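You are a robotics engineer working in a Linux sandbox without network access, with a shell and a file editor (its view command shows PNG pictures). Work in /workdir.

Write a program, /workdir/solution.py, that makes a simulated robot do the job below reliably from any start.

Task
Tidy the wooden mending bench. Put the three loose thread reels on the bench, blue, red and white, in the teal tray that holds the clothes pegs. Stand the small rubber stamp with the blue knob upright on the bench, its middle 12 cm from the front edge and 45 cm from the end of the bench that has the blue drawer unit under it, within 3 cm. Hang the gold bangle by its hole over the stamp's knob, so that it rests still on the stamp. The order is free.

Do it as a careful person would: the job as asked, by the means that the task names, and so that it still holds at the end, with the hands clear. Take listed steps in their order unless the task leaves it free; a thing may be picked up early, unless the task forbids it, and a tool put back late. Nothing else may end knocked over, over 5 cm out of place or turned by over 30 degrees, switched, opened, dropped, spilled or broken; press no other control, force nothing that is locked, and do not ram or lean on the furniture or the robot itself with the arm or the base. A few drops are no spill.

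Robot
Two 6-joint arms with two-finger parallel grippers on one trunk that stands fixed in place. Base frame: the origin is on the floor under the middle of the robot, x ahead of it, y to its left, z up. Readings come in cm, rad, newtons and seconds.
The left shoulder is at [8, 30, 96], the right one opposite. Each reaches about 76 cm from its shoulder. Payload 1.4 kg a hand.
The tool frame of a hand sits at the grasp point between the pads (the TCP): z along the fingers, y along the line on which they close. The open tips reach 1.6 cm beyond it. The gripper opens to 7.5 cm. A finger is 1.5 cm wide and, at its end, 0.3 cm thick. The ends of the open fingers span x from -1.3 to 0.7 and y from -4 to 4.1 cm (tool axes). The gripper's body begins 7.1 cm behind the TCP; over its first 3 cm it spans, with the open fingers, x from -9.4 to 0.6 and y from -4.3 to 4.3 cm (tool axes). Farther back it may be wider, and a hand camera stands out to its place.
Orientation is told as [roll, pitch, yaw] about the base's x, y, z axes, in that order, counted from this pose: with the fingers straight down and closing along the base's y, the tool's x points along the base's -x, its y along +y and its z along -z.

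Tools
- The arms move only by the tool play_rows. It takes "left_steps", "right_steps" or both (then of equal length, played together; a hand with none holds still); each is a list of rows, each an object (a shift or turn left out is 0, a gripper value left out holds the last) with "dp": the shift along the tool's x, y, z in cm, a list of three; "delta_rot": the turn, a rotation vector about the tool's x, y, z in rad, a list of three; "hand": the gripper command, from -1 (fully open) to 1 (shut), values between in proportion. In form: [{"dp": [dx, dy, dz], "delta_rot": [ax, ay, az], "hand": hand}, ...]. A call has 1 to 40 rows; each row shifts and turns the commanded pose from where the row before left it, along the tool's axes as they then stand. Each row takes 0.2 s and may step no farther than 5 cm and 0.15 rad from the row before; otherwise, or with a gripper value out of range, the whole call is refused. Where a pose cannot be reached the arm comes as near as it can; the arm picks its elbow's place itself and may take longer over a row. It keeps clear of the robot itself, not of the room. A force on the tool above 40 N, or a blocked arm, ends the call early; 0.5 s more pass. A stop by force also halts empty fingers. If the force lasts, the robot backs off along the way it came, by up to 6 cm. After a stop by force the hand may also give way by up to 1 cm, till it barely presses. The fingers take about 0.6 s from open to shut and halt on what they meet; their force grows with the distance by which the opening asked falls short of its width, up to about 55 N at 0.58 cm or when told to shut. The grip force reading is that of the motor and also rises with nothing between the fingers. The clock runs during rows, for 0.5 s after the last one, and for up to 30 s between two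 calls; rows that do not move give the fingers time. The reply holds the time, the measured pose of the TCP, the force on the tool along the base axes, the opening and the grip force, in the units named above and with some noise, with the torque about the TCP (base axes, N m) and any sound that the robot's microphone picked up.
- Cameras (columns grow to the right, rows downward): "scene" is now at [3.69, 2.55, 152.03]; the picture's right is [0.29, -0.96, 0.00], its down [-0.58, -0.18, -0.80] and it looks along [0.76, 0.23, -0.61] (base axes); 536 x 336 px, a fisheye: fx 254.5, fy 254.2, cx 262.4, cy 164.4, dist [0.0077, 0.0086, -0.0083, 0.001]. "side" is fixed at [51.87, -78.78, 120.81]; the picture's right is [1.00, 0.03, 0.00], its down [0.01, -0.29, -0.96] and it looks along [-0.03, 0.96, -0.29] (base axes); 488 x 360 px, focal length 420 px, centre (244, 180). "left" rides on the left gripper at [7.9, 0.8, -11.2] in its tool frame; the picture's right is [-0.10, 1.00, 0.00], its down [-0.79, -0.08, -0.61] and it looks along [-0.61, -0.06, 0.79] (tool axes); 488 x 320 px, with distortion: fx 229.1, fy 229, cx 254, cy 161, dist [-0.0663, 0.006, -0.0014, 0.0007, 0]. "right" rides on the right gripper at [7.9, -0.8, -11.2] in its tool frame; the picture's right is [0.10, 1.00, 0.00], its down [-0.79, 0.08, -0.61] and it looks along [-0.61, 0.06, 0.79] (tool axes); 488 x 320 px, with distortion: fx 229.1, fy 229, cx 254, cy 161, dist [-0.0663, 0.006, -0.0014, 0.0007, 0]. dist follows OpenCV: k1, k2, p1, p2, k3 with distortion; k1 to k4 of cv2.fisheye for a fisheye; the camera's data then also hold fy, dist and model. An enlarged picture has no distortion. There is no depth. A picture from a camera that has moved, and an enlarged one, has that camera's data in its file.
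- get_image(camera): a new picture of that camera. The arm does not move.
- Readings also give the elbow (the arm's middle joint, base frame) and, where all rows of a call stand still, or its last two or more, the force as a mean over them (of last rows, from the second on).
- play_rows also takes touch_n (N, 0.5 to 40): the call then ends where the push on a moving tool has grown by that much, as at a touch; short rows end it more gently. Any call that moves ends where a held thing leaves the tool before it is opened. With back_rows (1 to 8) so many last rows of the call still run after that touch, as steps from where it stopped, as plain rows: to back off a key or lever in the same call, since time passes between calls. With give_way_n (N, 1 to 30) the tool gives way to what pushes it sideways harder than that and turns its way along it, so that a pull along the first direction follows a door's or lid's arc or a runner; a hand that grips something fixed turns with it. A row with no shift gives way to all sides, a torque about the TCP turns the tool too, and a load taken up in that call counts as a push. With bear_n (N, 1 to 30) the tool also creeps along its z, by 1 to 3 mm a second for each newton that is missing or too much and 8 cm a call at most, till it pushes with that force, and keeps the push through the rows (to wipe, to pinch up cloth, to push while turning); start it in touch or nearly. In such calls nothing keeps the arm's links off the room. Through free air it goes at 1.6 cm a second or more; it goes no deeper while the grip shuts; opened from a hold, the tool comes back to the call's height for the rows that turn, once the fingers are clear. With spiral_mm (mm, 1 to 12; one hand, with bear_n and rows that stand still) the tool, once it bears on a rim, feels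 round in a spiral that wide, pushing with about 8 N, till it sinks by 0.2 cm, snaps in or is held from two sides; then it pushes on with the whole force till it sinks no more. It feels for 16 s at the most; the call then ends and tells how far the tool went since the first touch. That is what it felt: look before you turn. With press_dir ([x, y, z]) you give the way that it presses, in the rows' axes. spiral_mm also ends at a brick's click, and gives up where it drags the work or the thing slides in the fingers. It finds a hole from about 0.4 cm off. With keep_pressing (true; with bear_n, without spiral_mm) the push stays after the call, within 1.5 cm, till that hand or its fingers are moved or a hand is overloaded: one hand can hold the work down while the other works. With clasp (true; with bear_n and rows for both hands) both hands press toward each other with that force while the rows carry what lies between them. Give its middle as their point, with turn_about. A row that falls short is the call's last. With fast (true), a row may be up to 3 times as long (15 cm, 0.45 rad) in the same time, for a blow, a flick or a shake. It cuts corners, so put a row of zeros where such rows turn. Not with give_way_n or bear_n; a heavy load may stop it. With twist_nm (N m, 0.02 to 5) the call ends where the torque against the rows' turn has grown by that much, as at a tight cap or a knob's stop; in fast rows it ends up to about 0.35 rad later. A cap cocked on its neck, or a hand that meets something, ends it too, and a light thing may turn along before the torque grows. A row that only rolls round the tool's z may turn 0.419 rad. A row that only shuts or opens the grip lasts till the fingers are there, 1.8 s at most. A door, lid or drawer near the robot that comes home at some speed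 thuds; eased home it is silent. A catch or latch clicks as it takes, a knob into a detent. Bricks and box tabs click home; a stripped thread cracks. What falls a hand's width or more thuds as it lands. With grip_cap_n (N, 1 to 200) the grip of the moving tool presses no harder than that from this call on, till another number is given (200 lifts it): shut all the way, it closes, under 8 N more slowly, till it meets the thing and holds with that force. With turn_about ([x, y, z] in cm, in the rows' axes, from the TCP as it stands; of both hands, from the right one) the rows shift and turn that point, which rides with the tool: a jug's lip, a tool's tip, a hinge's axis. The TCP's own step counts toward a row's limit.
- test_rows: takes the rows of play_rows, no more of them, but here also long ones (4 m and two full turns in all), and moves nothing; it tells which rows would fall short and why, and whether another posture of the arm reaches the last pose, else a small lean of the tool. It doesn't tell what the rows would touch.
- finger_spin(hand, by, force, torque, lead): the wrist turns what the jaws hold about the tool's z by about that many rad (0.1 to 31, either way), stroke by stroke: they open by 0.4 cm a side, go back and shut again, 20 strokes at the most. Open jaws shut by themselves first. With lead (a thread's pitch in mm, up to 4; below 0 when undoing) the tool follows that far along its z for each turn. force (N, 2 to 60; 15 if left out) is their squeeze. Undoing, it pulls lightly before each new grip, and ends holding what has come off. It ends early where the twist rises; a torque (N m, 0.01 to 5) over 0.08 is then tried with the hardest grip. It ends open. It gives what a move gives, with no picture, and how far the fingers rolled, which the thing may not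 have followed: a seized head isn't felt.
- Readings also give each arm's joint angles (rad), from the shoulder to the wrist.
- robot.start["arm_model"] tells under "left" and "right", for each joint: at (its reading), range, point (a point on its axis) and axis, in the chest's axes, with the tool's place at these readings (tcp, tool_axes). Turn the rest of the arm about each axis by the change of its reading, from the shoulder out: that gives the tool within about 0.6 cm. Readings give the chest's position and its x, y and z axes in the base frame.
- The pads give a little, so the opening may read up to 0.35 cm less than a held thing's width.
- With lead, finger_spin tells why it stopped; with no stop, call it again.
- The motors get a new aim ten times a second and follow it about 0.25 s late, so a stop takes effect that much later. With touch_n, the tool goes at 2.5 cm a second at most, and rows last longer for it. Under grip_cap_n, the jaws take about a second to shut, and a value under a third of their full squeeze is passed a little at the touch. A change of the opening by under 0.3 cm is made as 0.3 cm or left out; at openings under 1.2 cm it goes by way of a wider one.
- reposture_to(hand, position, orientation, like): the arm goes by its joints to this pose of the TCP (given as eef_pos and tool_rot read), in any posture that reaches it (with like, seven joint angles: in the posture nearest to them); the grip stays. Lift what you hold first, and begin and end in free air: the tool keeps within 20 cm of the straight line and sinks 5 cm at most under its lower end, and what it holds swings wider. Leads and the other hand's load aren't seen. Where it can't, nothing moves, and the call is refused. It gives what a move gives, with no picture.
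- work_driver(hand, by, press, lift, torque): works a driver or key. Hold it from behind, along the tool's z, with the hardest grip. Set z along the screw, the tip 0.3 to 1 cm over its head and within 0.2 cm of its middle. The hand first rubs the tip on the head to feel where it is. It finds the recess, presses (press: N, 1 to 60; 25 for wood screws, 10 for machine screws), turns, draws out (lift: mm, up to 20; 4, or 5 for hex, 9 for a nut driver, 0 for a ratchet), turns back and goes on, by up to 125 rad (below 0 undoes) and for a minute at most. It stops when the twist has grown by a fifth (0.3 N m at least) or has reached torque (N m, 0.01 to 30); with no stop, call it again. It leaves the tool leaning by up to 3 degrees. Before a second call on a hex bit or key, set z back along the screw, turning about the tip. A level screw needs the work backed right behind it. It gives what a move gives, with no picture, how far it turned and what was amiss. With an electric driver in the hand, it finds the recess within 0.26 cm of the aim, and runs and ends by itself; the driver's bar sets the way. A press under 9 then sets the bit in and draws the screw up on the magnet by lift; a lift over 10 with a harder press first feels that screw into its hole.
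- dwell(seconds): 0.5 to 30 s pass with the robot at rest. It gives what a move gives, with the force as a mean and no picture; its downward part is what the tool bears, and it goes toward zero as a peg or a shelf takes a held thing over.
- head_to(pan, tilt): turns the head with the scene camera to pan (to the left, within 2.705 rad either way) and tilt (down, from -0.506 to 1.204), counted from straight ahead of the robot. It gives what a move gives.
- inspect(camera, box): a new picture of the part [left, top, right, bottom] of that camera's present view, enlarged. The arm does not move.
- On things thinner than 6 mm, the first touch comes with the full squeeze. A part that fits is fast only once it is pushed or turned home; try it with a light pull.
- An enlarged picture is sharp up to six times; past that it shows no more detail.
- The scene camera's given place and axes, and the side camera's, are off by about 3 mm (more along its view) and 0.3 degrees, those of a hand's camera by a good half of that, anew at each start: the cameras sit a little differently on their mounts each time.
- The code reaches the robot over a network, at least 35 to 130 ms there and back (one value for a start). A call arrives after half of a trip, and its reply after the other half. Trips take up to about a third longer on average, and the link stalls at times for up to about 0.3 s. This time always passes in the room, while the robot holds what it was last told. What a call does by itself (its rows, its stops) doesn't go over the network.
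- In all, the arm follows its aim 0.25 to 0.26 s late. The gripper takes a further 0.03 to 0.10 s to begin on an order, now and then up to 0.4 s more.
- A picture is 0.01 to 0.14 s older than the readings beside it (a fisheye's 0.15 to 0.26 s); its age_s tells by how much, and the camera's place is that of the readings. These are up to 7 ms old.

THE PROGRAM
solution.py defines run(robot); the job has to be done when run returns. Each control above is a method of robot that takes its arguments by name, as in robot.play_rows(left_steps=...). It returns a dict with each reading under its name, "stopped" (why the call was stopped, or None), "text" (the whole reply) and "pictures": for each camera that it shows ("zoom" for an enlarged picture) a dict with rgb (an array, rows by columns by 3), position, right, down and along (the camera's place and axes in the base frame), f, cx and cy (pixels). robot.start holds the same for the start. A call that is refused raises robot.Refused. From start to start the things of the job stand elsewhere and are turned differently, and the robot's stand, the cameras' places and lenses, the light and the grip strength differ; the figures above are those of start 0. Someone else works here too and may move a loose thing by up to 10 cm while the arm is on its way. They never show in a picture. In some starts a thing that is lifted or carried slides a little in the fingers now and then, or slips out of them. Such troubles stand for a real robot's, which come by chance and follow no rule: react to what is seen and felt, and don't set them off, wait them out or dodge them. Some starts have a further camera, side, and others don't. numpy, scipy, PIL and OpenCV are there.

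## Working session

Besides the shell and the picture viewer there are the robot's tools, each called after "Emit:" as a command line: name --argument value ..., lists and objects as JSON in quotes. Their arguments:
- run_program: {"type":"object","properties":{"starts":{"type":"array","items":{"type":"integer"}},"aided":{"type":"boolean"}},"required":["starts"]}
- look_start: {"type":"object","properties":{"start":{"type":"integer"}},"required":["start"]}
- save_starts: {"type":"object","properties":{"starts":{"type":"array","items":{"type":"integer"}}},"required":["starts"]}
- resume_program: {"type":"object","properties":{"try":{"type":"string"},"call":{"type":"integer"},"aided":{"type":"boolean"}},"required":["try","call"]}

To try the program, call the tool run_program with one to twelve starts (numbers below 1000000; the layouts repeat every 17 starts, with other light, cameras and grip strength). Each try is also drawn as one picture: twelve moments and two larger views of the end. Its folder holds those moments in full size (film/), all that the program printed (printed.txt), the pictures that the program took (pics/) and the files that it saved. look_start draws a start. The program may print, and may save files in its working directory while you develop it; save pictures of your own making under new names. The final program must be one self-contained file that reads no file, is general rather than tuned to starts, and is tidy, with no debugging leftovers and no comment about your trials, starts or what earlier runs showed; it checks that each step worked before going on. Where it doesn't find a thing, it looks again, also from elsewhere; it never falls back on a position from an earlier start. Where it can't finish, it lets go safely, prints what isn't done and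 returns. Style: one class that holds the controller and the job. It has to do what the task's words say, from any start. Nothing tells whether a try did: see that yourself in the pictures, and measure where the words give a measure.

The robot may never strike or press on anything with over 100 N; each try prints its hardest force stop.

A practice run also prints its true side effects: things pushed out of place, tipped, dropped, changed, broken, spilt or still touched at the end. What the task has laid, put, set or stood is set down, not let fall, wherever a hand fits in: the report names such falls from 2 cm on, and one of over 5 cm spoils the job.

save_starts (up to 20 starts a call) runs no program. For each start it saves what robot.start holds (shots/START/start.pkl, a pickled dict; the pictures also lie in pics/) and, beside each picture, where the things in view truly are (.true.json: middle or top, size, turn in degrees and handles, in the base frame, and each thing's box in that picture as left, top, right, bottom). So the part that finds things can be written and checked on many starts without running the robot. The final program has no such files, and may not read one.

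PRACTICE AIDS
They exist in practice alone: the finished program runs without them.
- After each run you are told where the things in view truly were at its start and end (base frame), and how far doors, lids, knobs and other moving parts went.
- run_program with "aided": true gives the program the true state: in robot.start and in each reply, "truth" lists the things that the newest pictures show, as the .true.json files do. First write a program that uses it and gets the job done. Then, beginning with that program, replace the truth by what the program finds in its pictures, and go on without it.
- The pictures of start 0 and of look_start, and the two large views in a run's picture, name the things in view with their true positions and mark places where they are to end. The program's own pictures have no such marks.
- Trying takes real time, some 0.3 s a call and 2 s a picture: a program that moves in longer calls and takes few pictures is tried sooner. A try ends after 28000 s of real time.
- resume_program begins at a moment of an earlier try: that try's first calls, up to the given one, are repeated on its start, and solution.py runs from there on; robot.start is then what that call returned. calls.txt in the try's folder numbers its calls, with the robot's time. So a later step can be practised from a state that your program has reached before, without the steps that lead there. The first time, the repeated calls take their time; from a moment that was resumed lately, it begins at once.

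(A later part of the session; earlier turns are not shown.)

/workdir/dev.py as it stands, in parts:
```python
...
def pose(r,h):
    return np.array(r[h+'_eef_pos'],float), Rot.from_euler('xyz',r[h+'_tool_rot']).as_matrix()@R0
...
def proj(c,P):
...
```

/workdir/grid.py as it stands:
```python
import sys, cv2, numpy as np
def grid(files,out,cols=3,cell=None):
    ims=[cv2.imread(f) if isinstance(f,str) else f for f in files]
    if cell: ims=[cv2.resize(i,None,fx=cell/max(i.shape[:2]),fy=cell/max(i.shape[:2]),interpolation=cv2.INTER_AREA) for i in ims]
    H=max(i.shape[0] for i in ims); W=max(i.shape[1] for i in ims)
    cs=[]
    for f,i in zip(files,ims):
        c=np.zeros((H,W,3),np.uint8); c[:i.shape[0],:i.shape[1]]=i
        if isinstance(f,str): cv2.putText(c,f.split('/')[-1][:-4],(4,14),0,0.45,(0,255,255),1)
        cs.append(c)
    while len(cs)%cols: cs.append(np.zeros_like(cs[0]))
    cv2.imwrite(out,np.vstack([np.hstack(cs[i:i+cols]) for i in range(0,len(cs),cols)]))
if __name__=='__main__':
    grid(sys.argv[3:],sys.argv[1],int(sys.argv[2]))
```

View /workdir/v/a.png

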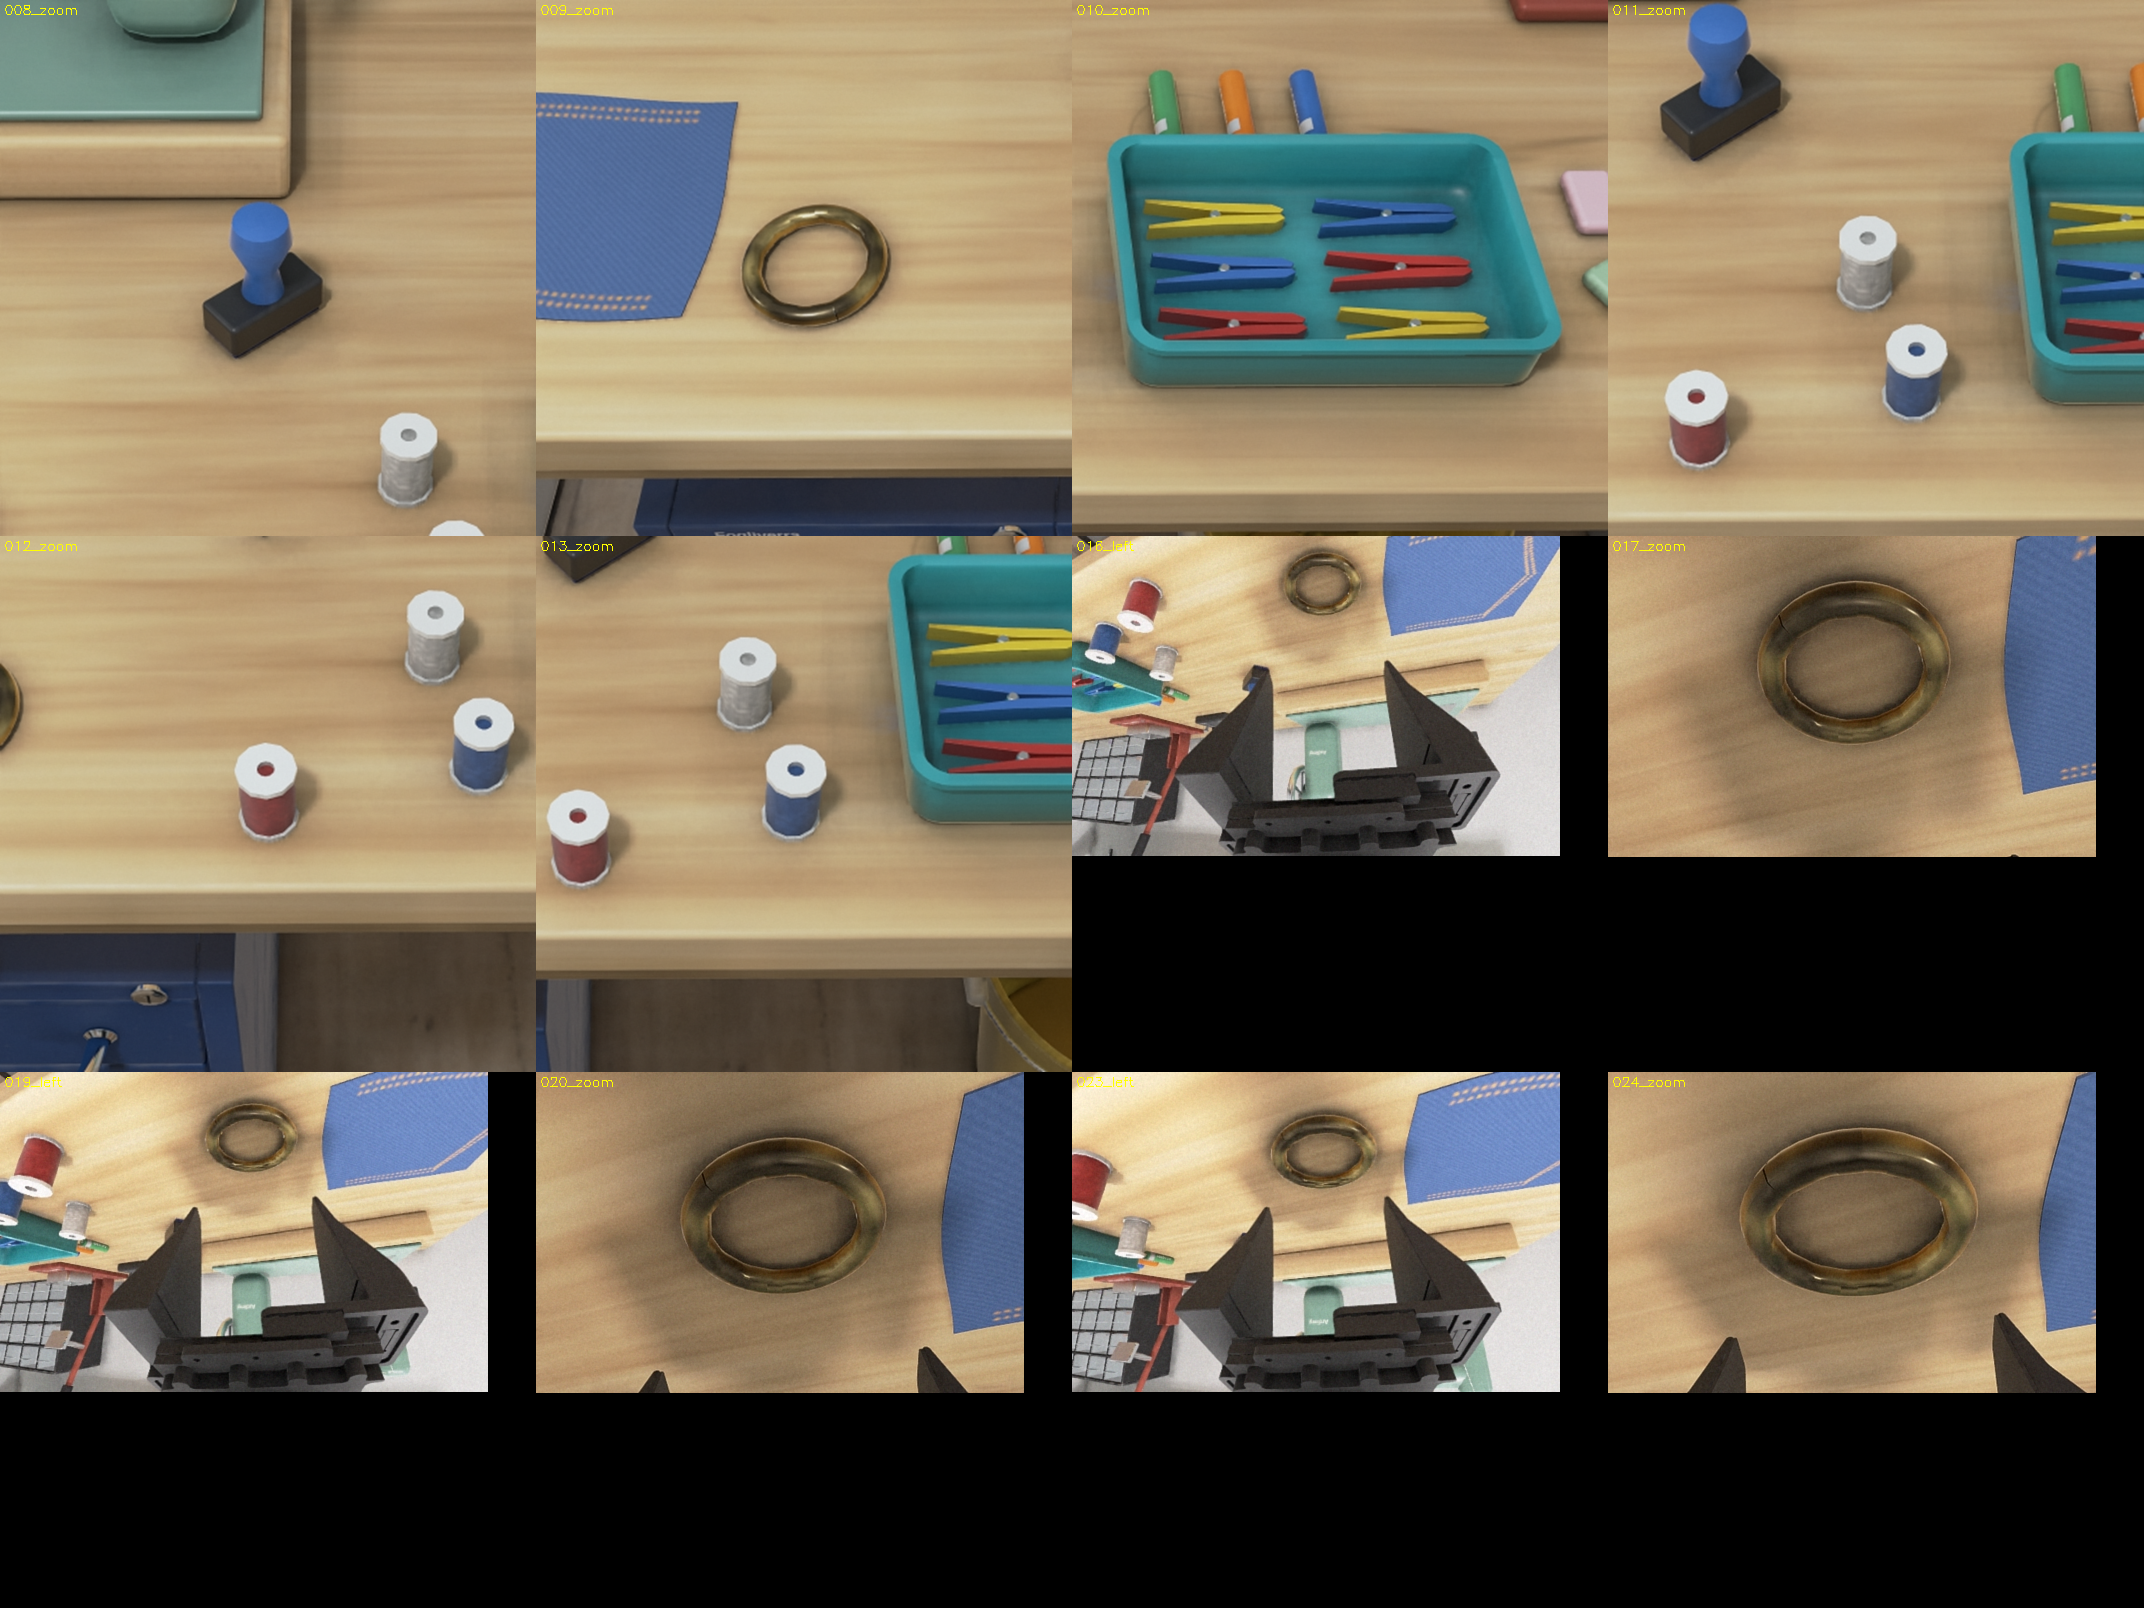

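View /workdir/v/b.png

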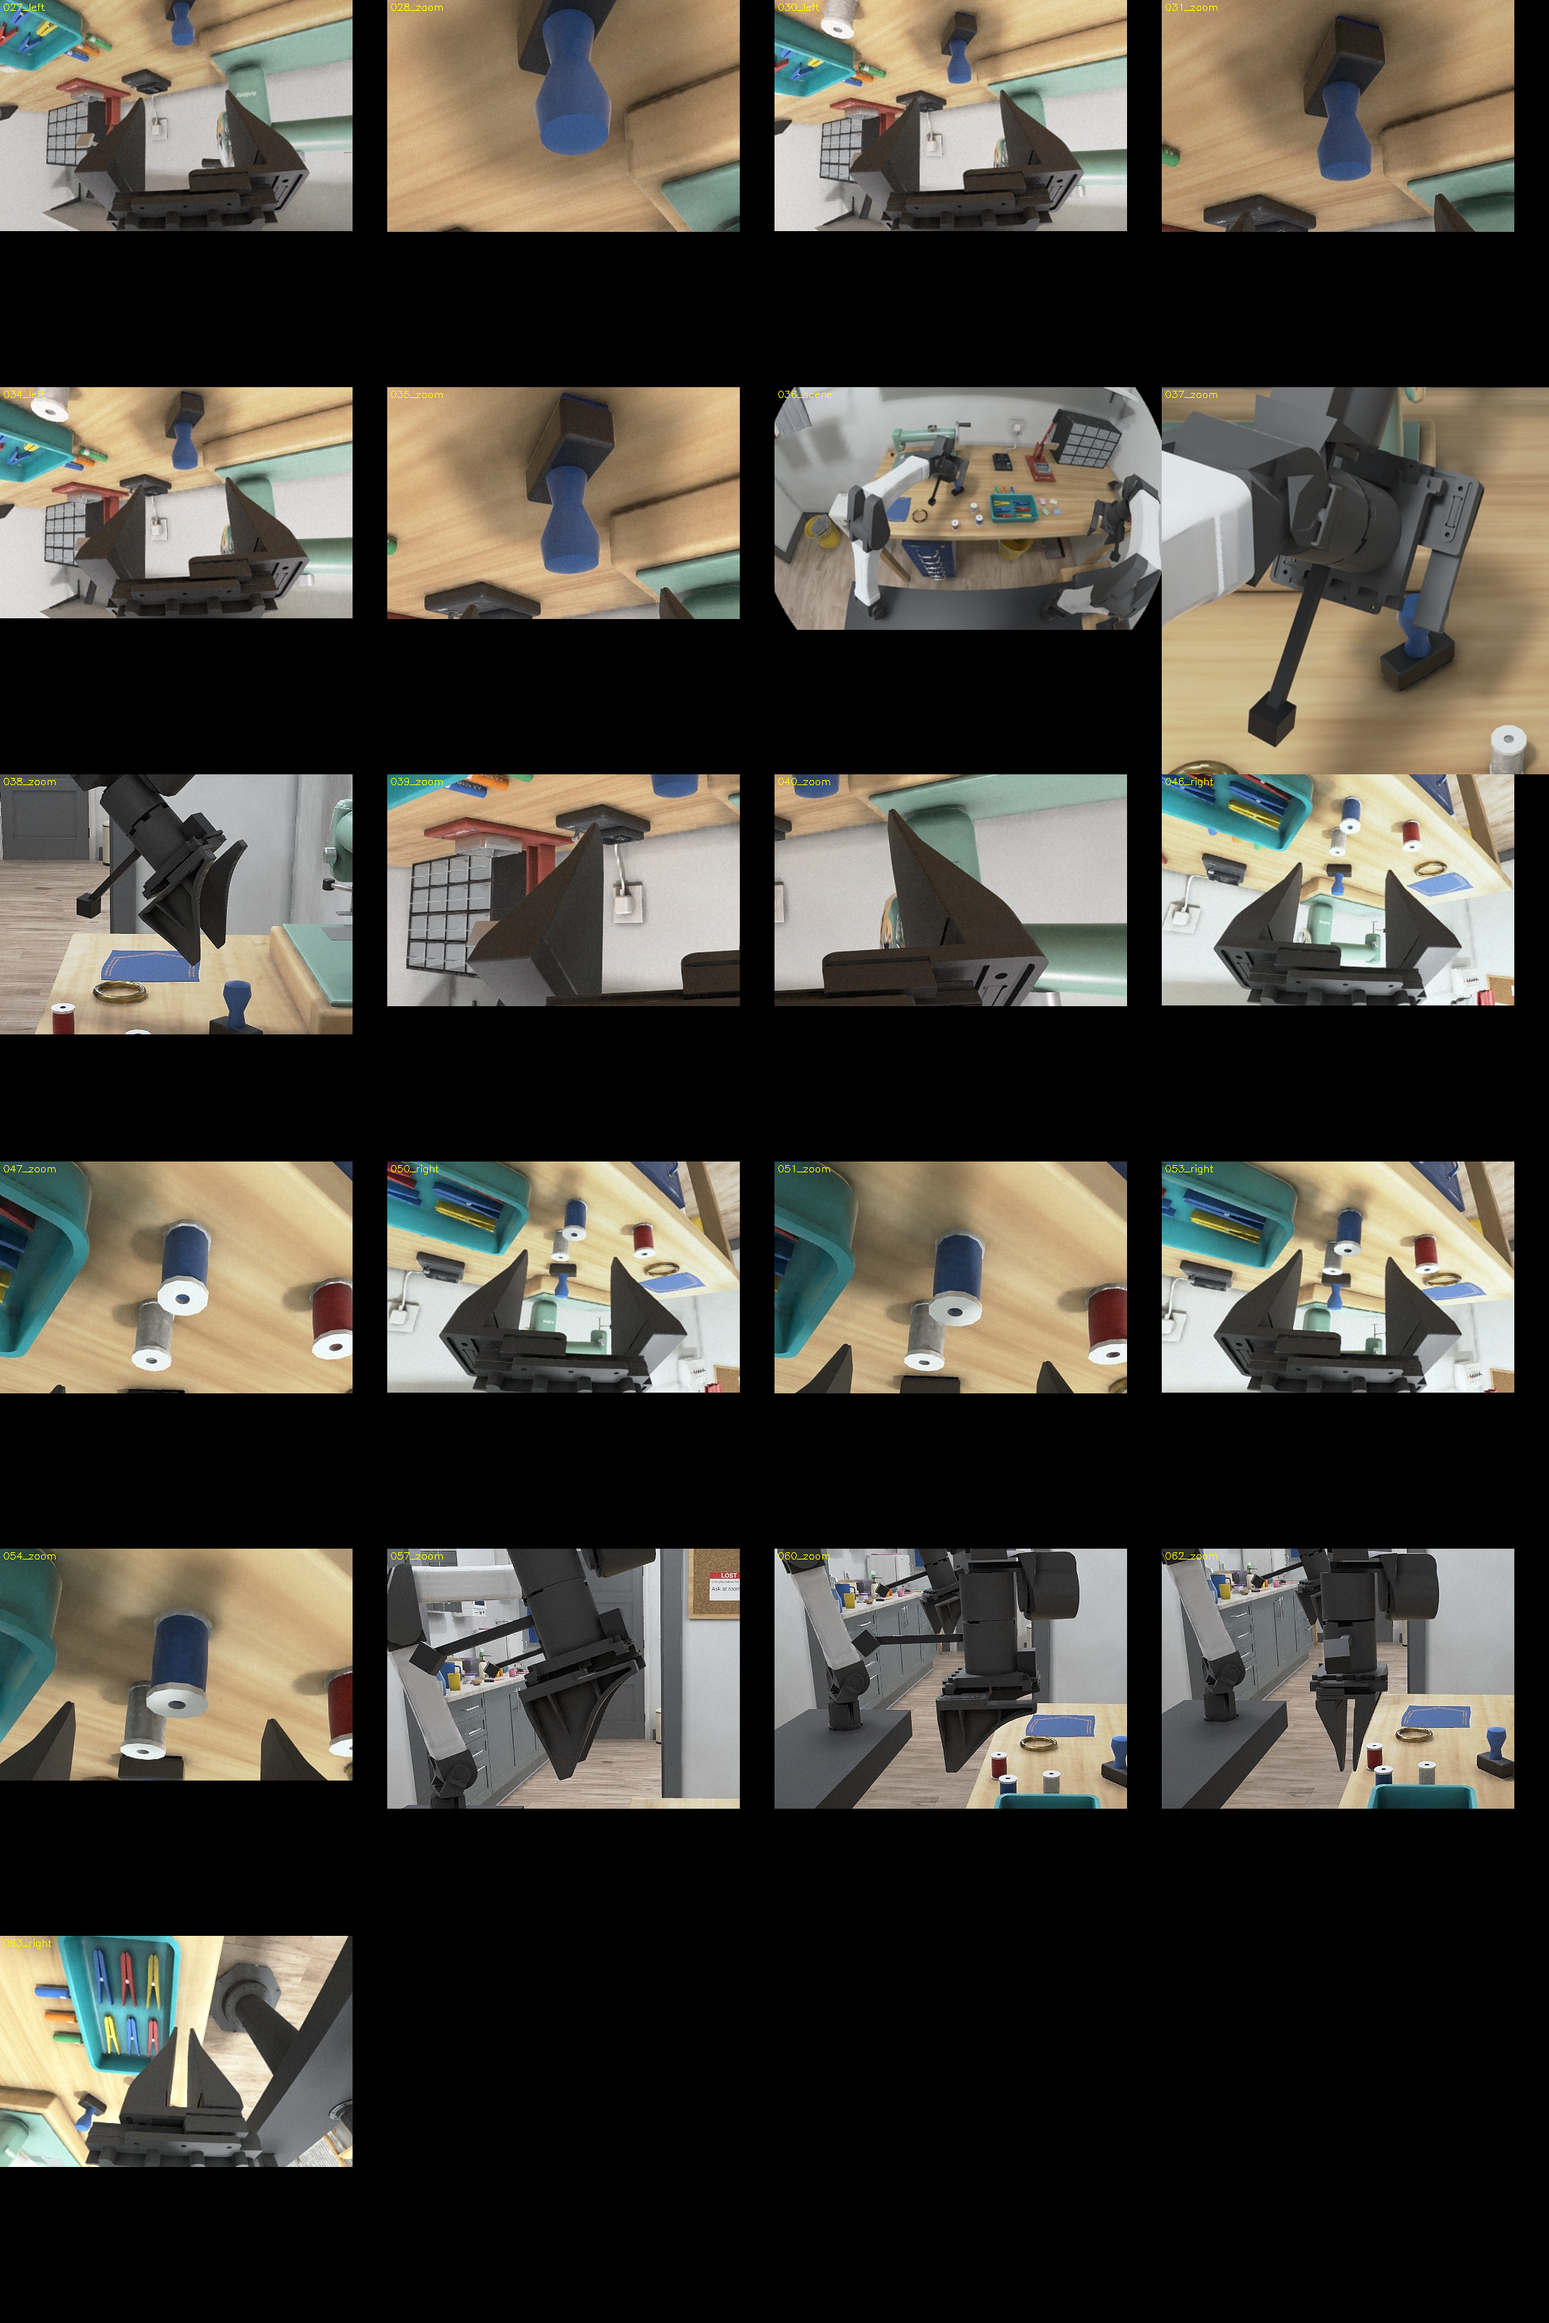

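```bash
cd /workdir; cat > m1.py <<'E'
from dev import *
from grid import grid
L=pickle.load(open('runs/005_start0/log.pkl','rb'))
for i,l in enumerate(L): print(i,l['tag'],l['cam'],l['pic']['rgb'].shape,round(l['pic']['f']))
def plane(l,h,ax,rng,s=40,off=0):
    p,R=pose(l['read'],h)
    (a0,a1),(b0,b1)=rng
    A,B=np.meshgrid(np.arange(a0,a1,1/s),np.arange(b0,b1,1/s))
    P=p+A[...,None]*R[:,ax]+B[...,None]*R[:,2]+off*R[:,1-ax]
    u=proj(l['pic'],P.reshape(-1,3)).reshape(*A.shape,2).astype(np.float32)-.5
    im=cv2.remap(l['pic']['rgb'][:,:,::-1].copy(),u[...,0],u[...,1],cv2.INTER_CUBIC)
    im=(255*(im/255.)**0.6).astype(np.uint8)
    for a in range(a0,a1): cv2.line(im,((a-a0)*s,0),((a-a0)*s,2000),(0,0,255) if a==0 else (0,160,0),1); cv2.putText(im,str(a),((a-a0)*s+2,12),0,.4,(0,255,255))
    for b in range(b0,b1): cv2.line(im,(0,(b-b0)*s),(2000,(b-b0)*s),(0,0,255) if b==0 else (0,160,0),1); cv2.putText(im,str(b),(2,(b-b0)*s-2),0,.4,(0,255,255))
    return im
grid([plane(L[-3],'right',0,((-12,12),(-16,4)),36,-3.75),plane(L[-2],'right',1,((-8,8),(-16,4)),36)],'v/a.png',2)
E
python3 m1.py | tr '\n' ';'
```

```text
0 all scene (336, 536, 3) 254;1 obj scene (536, 536, 3) 1653;2 obj scene (536, 536, 3) 1568;3 obj scene (536, 536, 3) 1547;4 obj scene (536, 536, 3) 1664;5 obj scene (536, 536, 3) 1646;6 obj scene (536, 536, 3) 1646;7 near left (320, 488, 3) 229;8 nearzoom left (321, 488, 3) 560;9 near left (320, 488, 3) 229;10 nearzoom left (321, 488, 3) 505;11 near left (320, 488, 3) 229;12 nearzoom left (321, 488, 3) 509;13 near left (320, 488, 3) 229;14 nearzoom left (321, 488, 3) 714;15 near left (320, 488, 3) 229;16 nearzoom left (321, 488, 3) 506;17 near left (320, 488, 3) 229;18 nearzoom left (321, 488, 3) 504;19 hand scene (336, 536, 3) 254;20 hand scene (536, 536,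 3) 1430;21 hand side (360, 488, 3) 1080;22 fing left (321, 488, 3) 411;23 fing left (321, 488, 3) 408;24 near right (320, 488, 3) 229;25 nearzoom right (321, 488, 3) 557;26 near right (320, 488, 3) 229;27 nearzoom right (321, 488, 3) 508;28 near right (320, 488, 3) 229;29 nearzoom right (321, 488, 3) 512;30 hand side (360, 488, 3) 859;31 hand side (360, 488, 3) 756;32 hand side (360, 488, 3) 756;33 shut right (320, 488, 3) 229;
```

View /workdir/v/a.png

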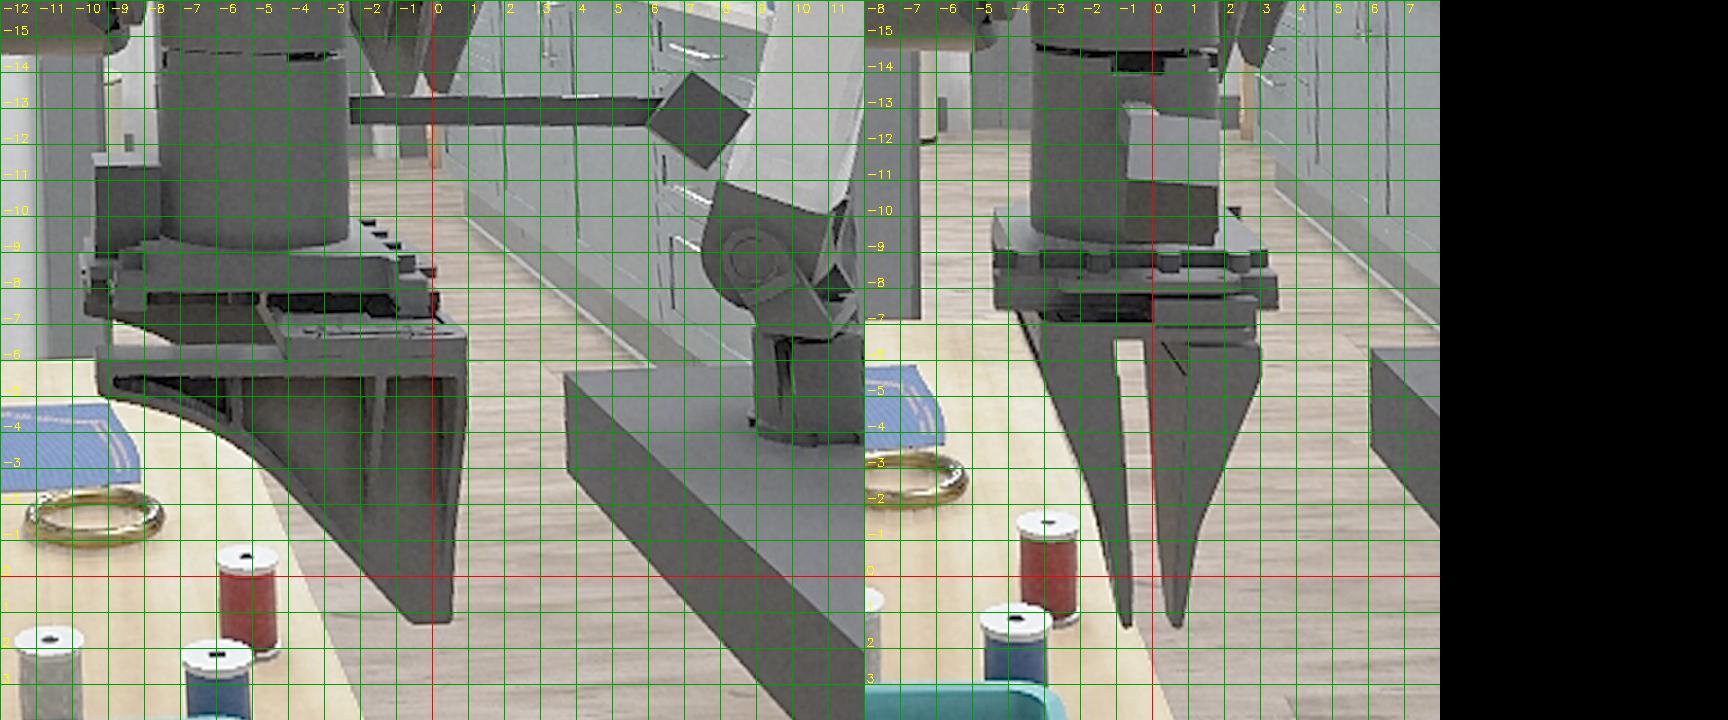

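```bash
cd /workdir; cat > m2.py <<'E'
from dev import *
from grid import grid
L=pickle.load(open('runs/005_start0/log.pkl','rb'))
def big(i,box,s):
    im=L[i]['pic']['rgb'][box[1]:box[3],box[0]:box[2],::-1]
    im=cv2.resize((255*(im/255.)**0.75).astype(np.uint8),None,fx=s,fy=s,interpolation=cv2.INTER_CUBIC); return im
grid([big(18,(150,0,360,280),2),big(29,(170,70,380,310),2),big(12,(110,30,390,250),1.9)],'v/a.png',3)
E
python3 m2.py
```

```text
(no output)
```

View /workdir/v/a.png

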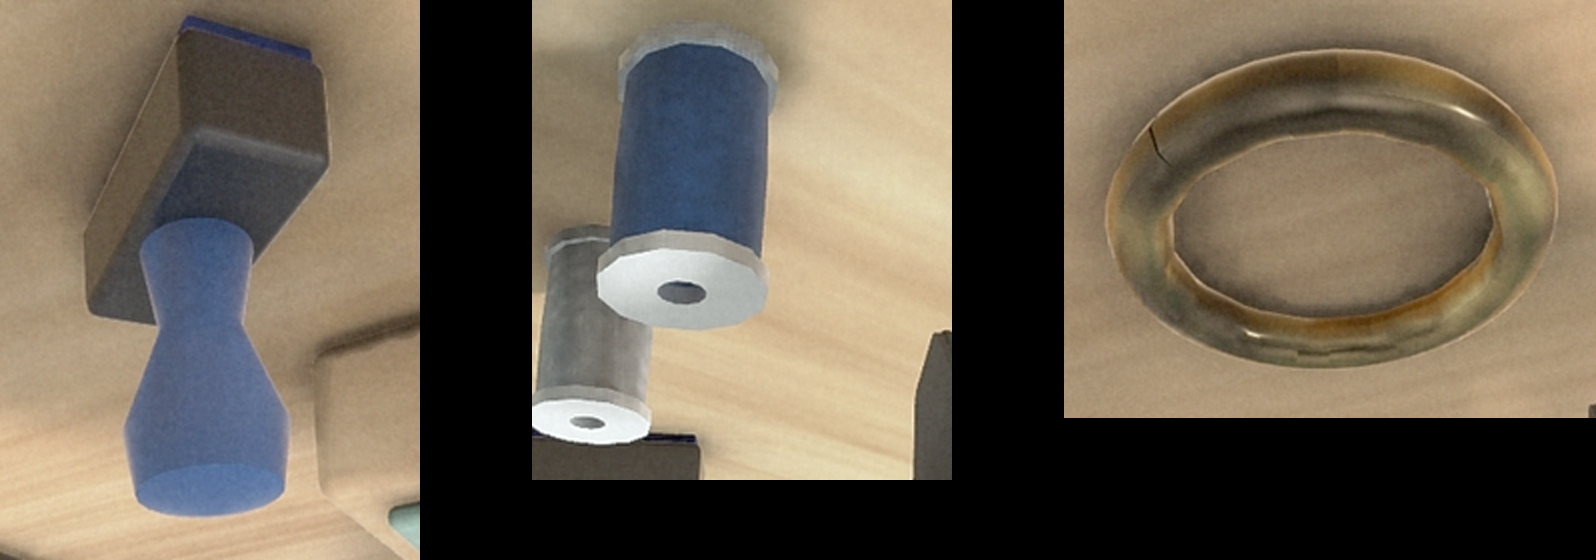

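```bash
cd /workdir; cat > shape.py <<'E'
from dev import *
from grid import grid
from scipy.optimize import least_squares
def lathe(prof,n=32):
    a=np.arange(n)*2*np.pi/n
    return np.vstack([np.c_[r*np.cos(a),r*np.sin(a),np.full(n,z)] for r,z in prof])
def box(a,b,z0,z1,c=0.1):
    P=[]
    for sx in(-1,1):
        for sy in(-1,1):
            for z,sz in((z0,-1),(z1,1)):
                P+= [[sx*a,sy*(b-c),z-sz*c],[sx*(a-c),sy*b,z-sz*c],[sx*(a-c),sy*(b-c),z]]
    return np.array(P)
def stamp(s):
    a,b,z0,z1,r0,rn,zn,rh,zh,rt,zt=s
    return [('pad',box(a-.2,b-.2,0,z0,0.01)),('dark',box(a,b,z0,z1,.12)),('blue',lathe([(r0,z1),(rn,zn)])),('blue',lathe([(rn,zn),(rh,zh),(rt,zt)]))]
def reel(s):
    R,r,t,H=s
    return [('white',lathe([(R,0),(R,t)])),('thread',lathe([(r,t),(r,H-t)])),('white',lathe([(R,H-t),(R,H)]))]
def contour(parts,T,c,step=4):
    Rm,p=T; hulls=[];out=[]
    for k,(m,V) in enumerate(parts):
        u=proj(c,V@Rm.T+p); i=cv2.convexHull(u.astype(np.float32),returnPoints=False)[:,0]; hulls.append((i,u[i]))
    for k,(i,u) in enumerate(hulls):
        d=np.roll(u,-1,0)-u; l=np.hypot(*d.T); cs=np.r_[0,np.cumsum(l)]; s=np.arange(step/2,cs[-1],step); j=np.searchsorted(cs,s,'right')-1; w=(s-cs[j])/l[j]
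        q=u[j]+w[:,None]*d[j]; n=np.c_[d[j,1],-d[j,0]]/l[j,None]; keep=np.ones(len(s),bool)
        for k2,(i2,u2) in enumerate(hulls):
            if k2>k or (k2!=k and parts[k2][0]==parts[k][0]):
                d2=np.roll(u2,-1,0)-u2; n2=np.c_[d2[:,1],-d2[:,0]]/np.hypot(*d2.T)[:,None]
                keep&=((q+n*1.0)@n2.T-(u2*n2).sum(1)).max(1)>0
        out+=[(k,i[a],i[(a+1)%len(i)],b,nn) for a,b,nn in zip(j[keep],w[keep],n[keep])]
    return out
def pts(parts,con): return np.array([parts[k][1][a]*(1-w)+parts[k][1][b]*w for k,a,b,w,n in con])
def torus(s,T,c):
    Rm,p=T; a=np.arange(60)*2*np.pi/60; er=np.c_[np.cos(a),np.sin(a),0*a]; C=er*s[0]+[0,0,s[1]]
    v=Rm.T@(c['position']-p)-C; n=np.cross(v,np.cross([0,0,1],er)); n/=np.linalg.norm(n,axis=1)[:,None]
    er=np.vstack([er,er]); n=np.vstack([n,-n])
    X=er*s[0]+[0,0,s[1]]+n*s[1]; u=proj(c,X@Rm.T+p); m=proj(c,(X+n*.01)@Rm.T+p)-u
    return er,n,m/np.hypot(*m.T)[:,None]
def snap(im,u,n,W):
    t=np.arange(-W,W+.01,.5); S=(u[:,None]+t[None,:,None]*n[:,None]-.5).astype(np.float32)
    I=cv2.remap(im,S[...,0],S[...,1],cv2.INTER_LINEAR); g=np.linalg.norm(I[:,2:]-I[:,:-2],axis=2); tt=t[1:-1]
    j=np.clip((g*np.exp(-.5*(tt/W)**2)).argmax(1),1,len(tt)-2); r=np.arange(len(u)); a,b,cc=g[r,j-1],g[r,j],g[r,j+1]
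    off=np.clip((a-cc)/(2*np.minimum(a-2*b+cc,-1e-6)),-1,1)
    h,w=im.shape[:2]; ok=(u[:,0]>3)&(u[:,0]<w-3)&(u[:,1]>3)&(u[:,1]<h-3)
    return u+(tt[j]+.5*off)[:,None]*n, np.where(ok,np.minimum(b/8,1),0)
def fit(kind,views,s0,fixed=()):
    # views: (pic, p0, yaw, shift px)
    s=np.array(s0,float); xs=[]
    for c,p,yaw,px in views:
        h={'stamp':7.6,'reel':4,'ring':.55}[kind]; P=p+[0,0,h]; dist=(P-c['position'])@c['along']
        u=proj(c,P)[0]; d=np.zeros(3) if px is None else ((px[0]-u[0])*c['right']+(px[1]-u[1])*c['down'])*dist/c['f']
        xs.append(np.r_[d,0,0,0])
    xs=np.array(xs); mk={'stamp':stamp,'reel':reel}.get(kind)
    ims=[cv2.GaussianBlur(v[0]['rgb'].astype(np.float32),(0,0),0.9) for v in views]
    def T(v,x): return Rot.from_rotvec(x[3:]).as_matrix()@Rot.from_euler('z',v[2]).as_matrix(), v[1]+x[:3]
    for it,W in enumerate([14,14,12,10,8,8,6,6,5,4,4,3,3,3]):
        obs=[]
        for v,x,im in zip(views,xs,ims):
            Rm,p=T(v,x)
            if mk: parts=mk(s); con=contour(parts,(Rm,p),v[0]); X=pts(parts,con); n=np.array([q[4] for q in con])
            else: er,nn,n=torus(s,(Rm,p),v[0]); con=(er,nn); X=er*s[0]+[0,0,s[1]]+nn*s[1]
            e,w=snap(im,proj(v[0],X@Rm.T+p),n,W); obs.append((con,n,e,w))
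        def res(z):
            ss=z[:len(s)]; r=[(ss-s0)*np.array([1000 if (i in fixed or it<2) else 1 for i in range(len(s))])]; parts=mk(ss) if mk else None
            for v,x,(con,n,e,w) in zip(views,z[len(s):].reshape(-1,6),obs):
                Rm,p=T(v,x); X=pts(parts,con) if mk else con[0]*ss[0]+[0,0,ss[1]]+con[1]*ss[1]
                sc=v[0]['position'][2]>140
                r+=[((proj(v[0],X@Rm.T+p)-e)*n).sum(1)*w, x[3:]*(300 if sc else 10), [x[2]*(20 if sc else .3)]]
            return np.concatenate(r)
        z=least_squares(res,np.r_[s,xs.ravel()],loss='soft_l1',f_scale=0.7,max_nfev=6).x; s=z[:len(s)]; xs=z[len(s):].reshape(-1,6)
    print(kind,s.round(3)); print(np.c_[xs[:,:3],np.degrees(xs[:,3:])].round(2))
    out=[]
    for v,x,(con,n,e,w) in zip(views,xs,obs):
        Rm,p=T(v,x); X=pts(mk(s),con) if mk else con[0]*s[0]+[0,0,s[1]]+con[1]*s[1]; u=proj(v[0],X@Rm.T+p)
        k=380/max(np.ptp(u,axis=0)+20); o=u.min(0)-10
        im=cv2.warpAffine(v[0]['rgb'][:,:,::-1].copy(),np.array([[k,0,-k*(o[0]-.5)-.5],[0,k,-k*(o[1]-.5)-.5]]),(380,380),flags=cv2.INTER_CUBIC)
        for q in (u-o)*k: cv2.circle(im,tuple(np.floor(q).astype(int)),1,(0,255,0),-1)
        out.append(im)
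    return out
if __name__=='__main__':
    np.set_printoptions(suppress=True)
    L=pickle.load(open('runs/005_start0/log.pkl','rb')); P=lambda i:L[i]['pic']
    p=np.array([61.1,2.3,86]); y=np.radians(129)
    o=fit('stamp',[(P(1),p,y,None),(P(16),p,y,(254,237)),(P(18),p,y,(255,245)),(P(14),p,y,(258,187))],[3,1.5,.3,2.5,1.1,.8,4,1.5,6.4,1.25,7.6],fixed=(10,))
    p=np.array([44.1,-6.6,86])
    o+=fit('reel',[(P(6),p,0,None),(P(25),p,0,(253,190)),(P(27),p,0,(251,205)),(P(29),p,0,(245,214))],[1.33,1.22,.22,4],fixed=(3,))
    p=np.array([47.4,18.5,86])
    o+=fit('ring',[(P(2),p,0,None),(P(8),p,0,(246,125)),(P(10),p,0,(248,142)),(P(12),p,0,(251,138))],[3.2,.55])
    grid(o,'v/a.png',4)
E
time python3 shape.py
```

```text
stamp [2.981 1.35  0.147 2.599 1.124 0.814 4.286 1.594 6.281 1.431 7.6  ]
[[ 1.52  0.52 -1.51  0.01 -0.31 -0.06]
 [ 0.87 -0.23 -1.06  0.53  0.02 -3.22]
 [ 0.86 -0.17 -1.08  0.75 -0.11 -3.06]
 [ 0.69 -0.11 -1.21  0.3   0.28 -3.14]]
reel [ 1.298  1.276 -0.003  4.   ]
[[ 0.73  0.37 -0.01 -0.52 -5.94 -0.01]
 [ 0.03  0.56  0.1   4.92 -8.94 18.24]
 [ 0.29  0.62 -0.11  5.05 -9.24 16.33]
 [ 0.47  0.55 -0.18  6.4  -8.56  2.46]]
ring [3.08  0.461]
[[  0.3    0.42   0.    -0.04   0.03   0.  ]
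 [  0.09  -0.01  -0.55   1.22   0.85   4.22]
 [ -0.18   0.26  -0.3   -3.71  -2.   -54.84]
 [ -0.69   0.46  -0.23  -2.37  -9.07 -20.7 ]]
real	0m8.468s
user	0m15.509s
sys	0m0.109s
```

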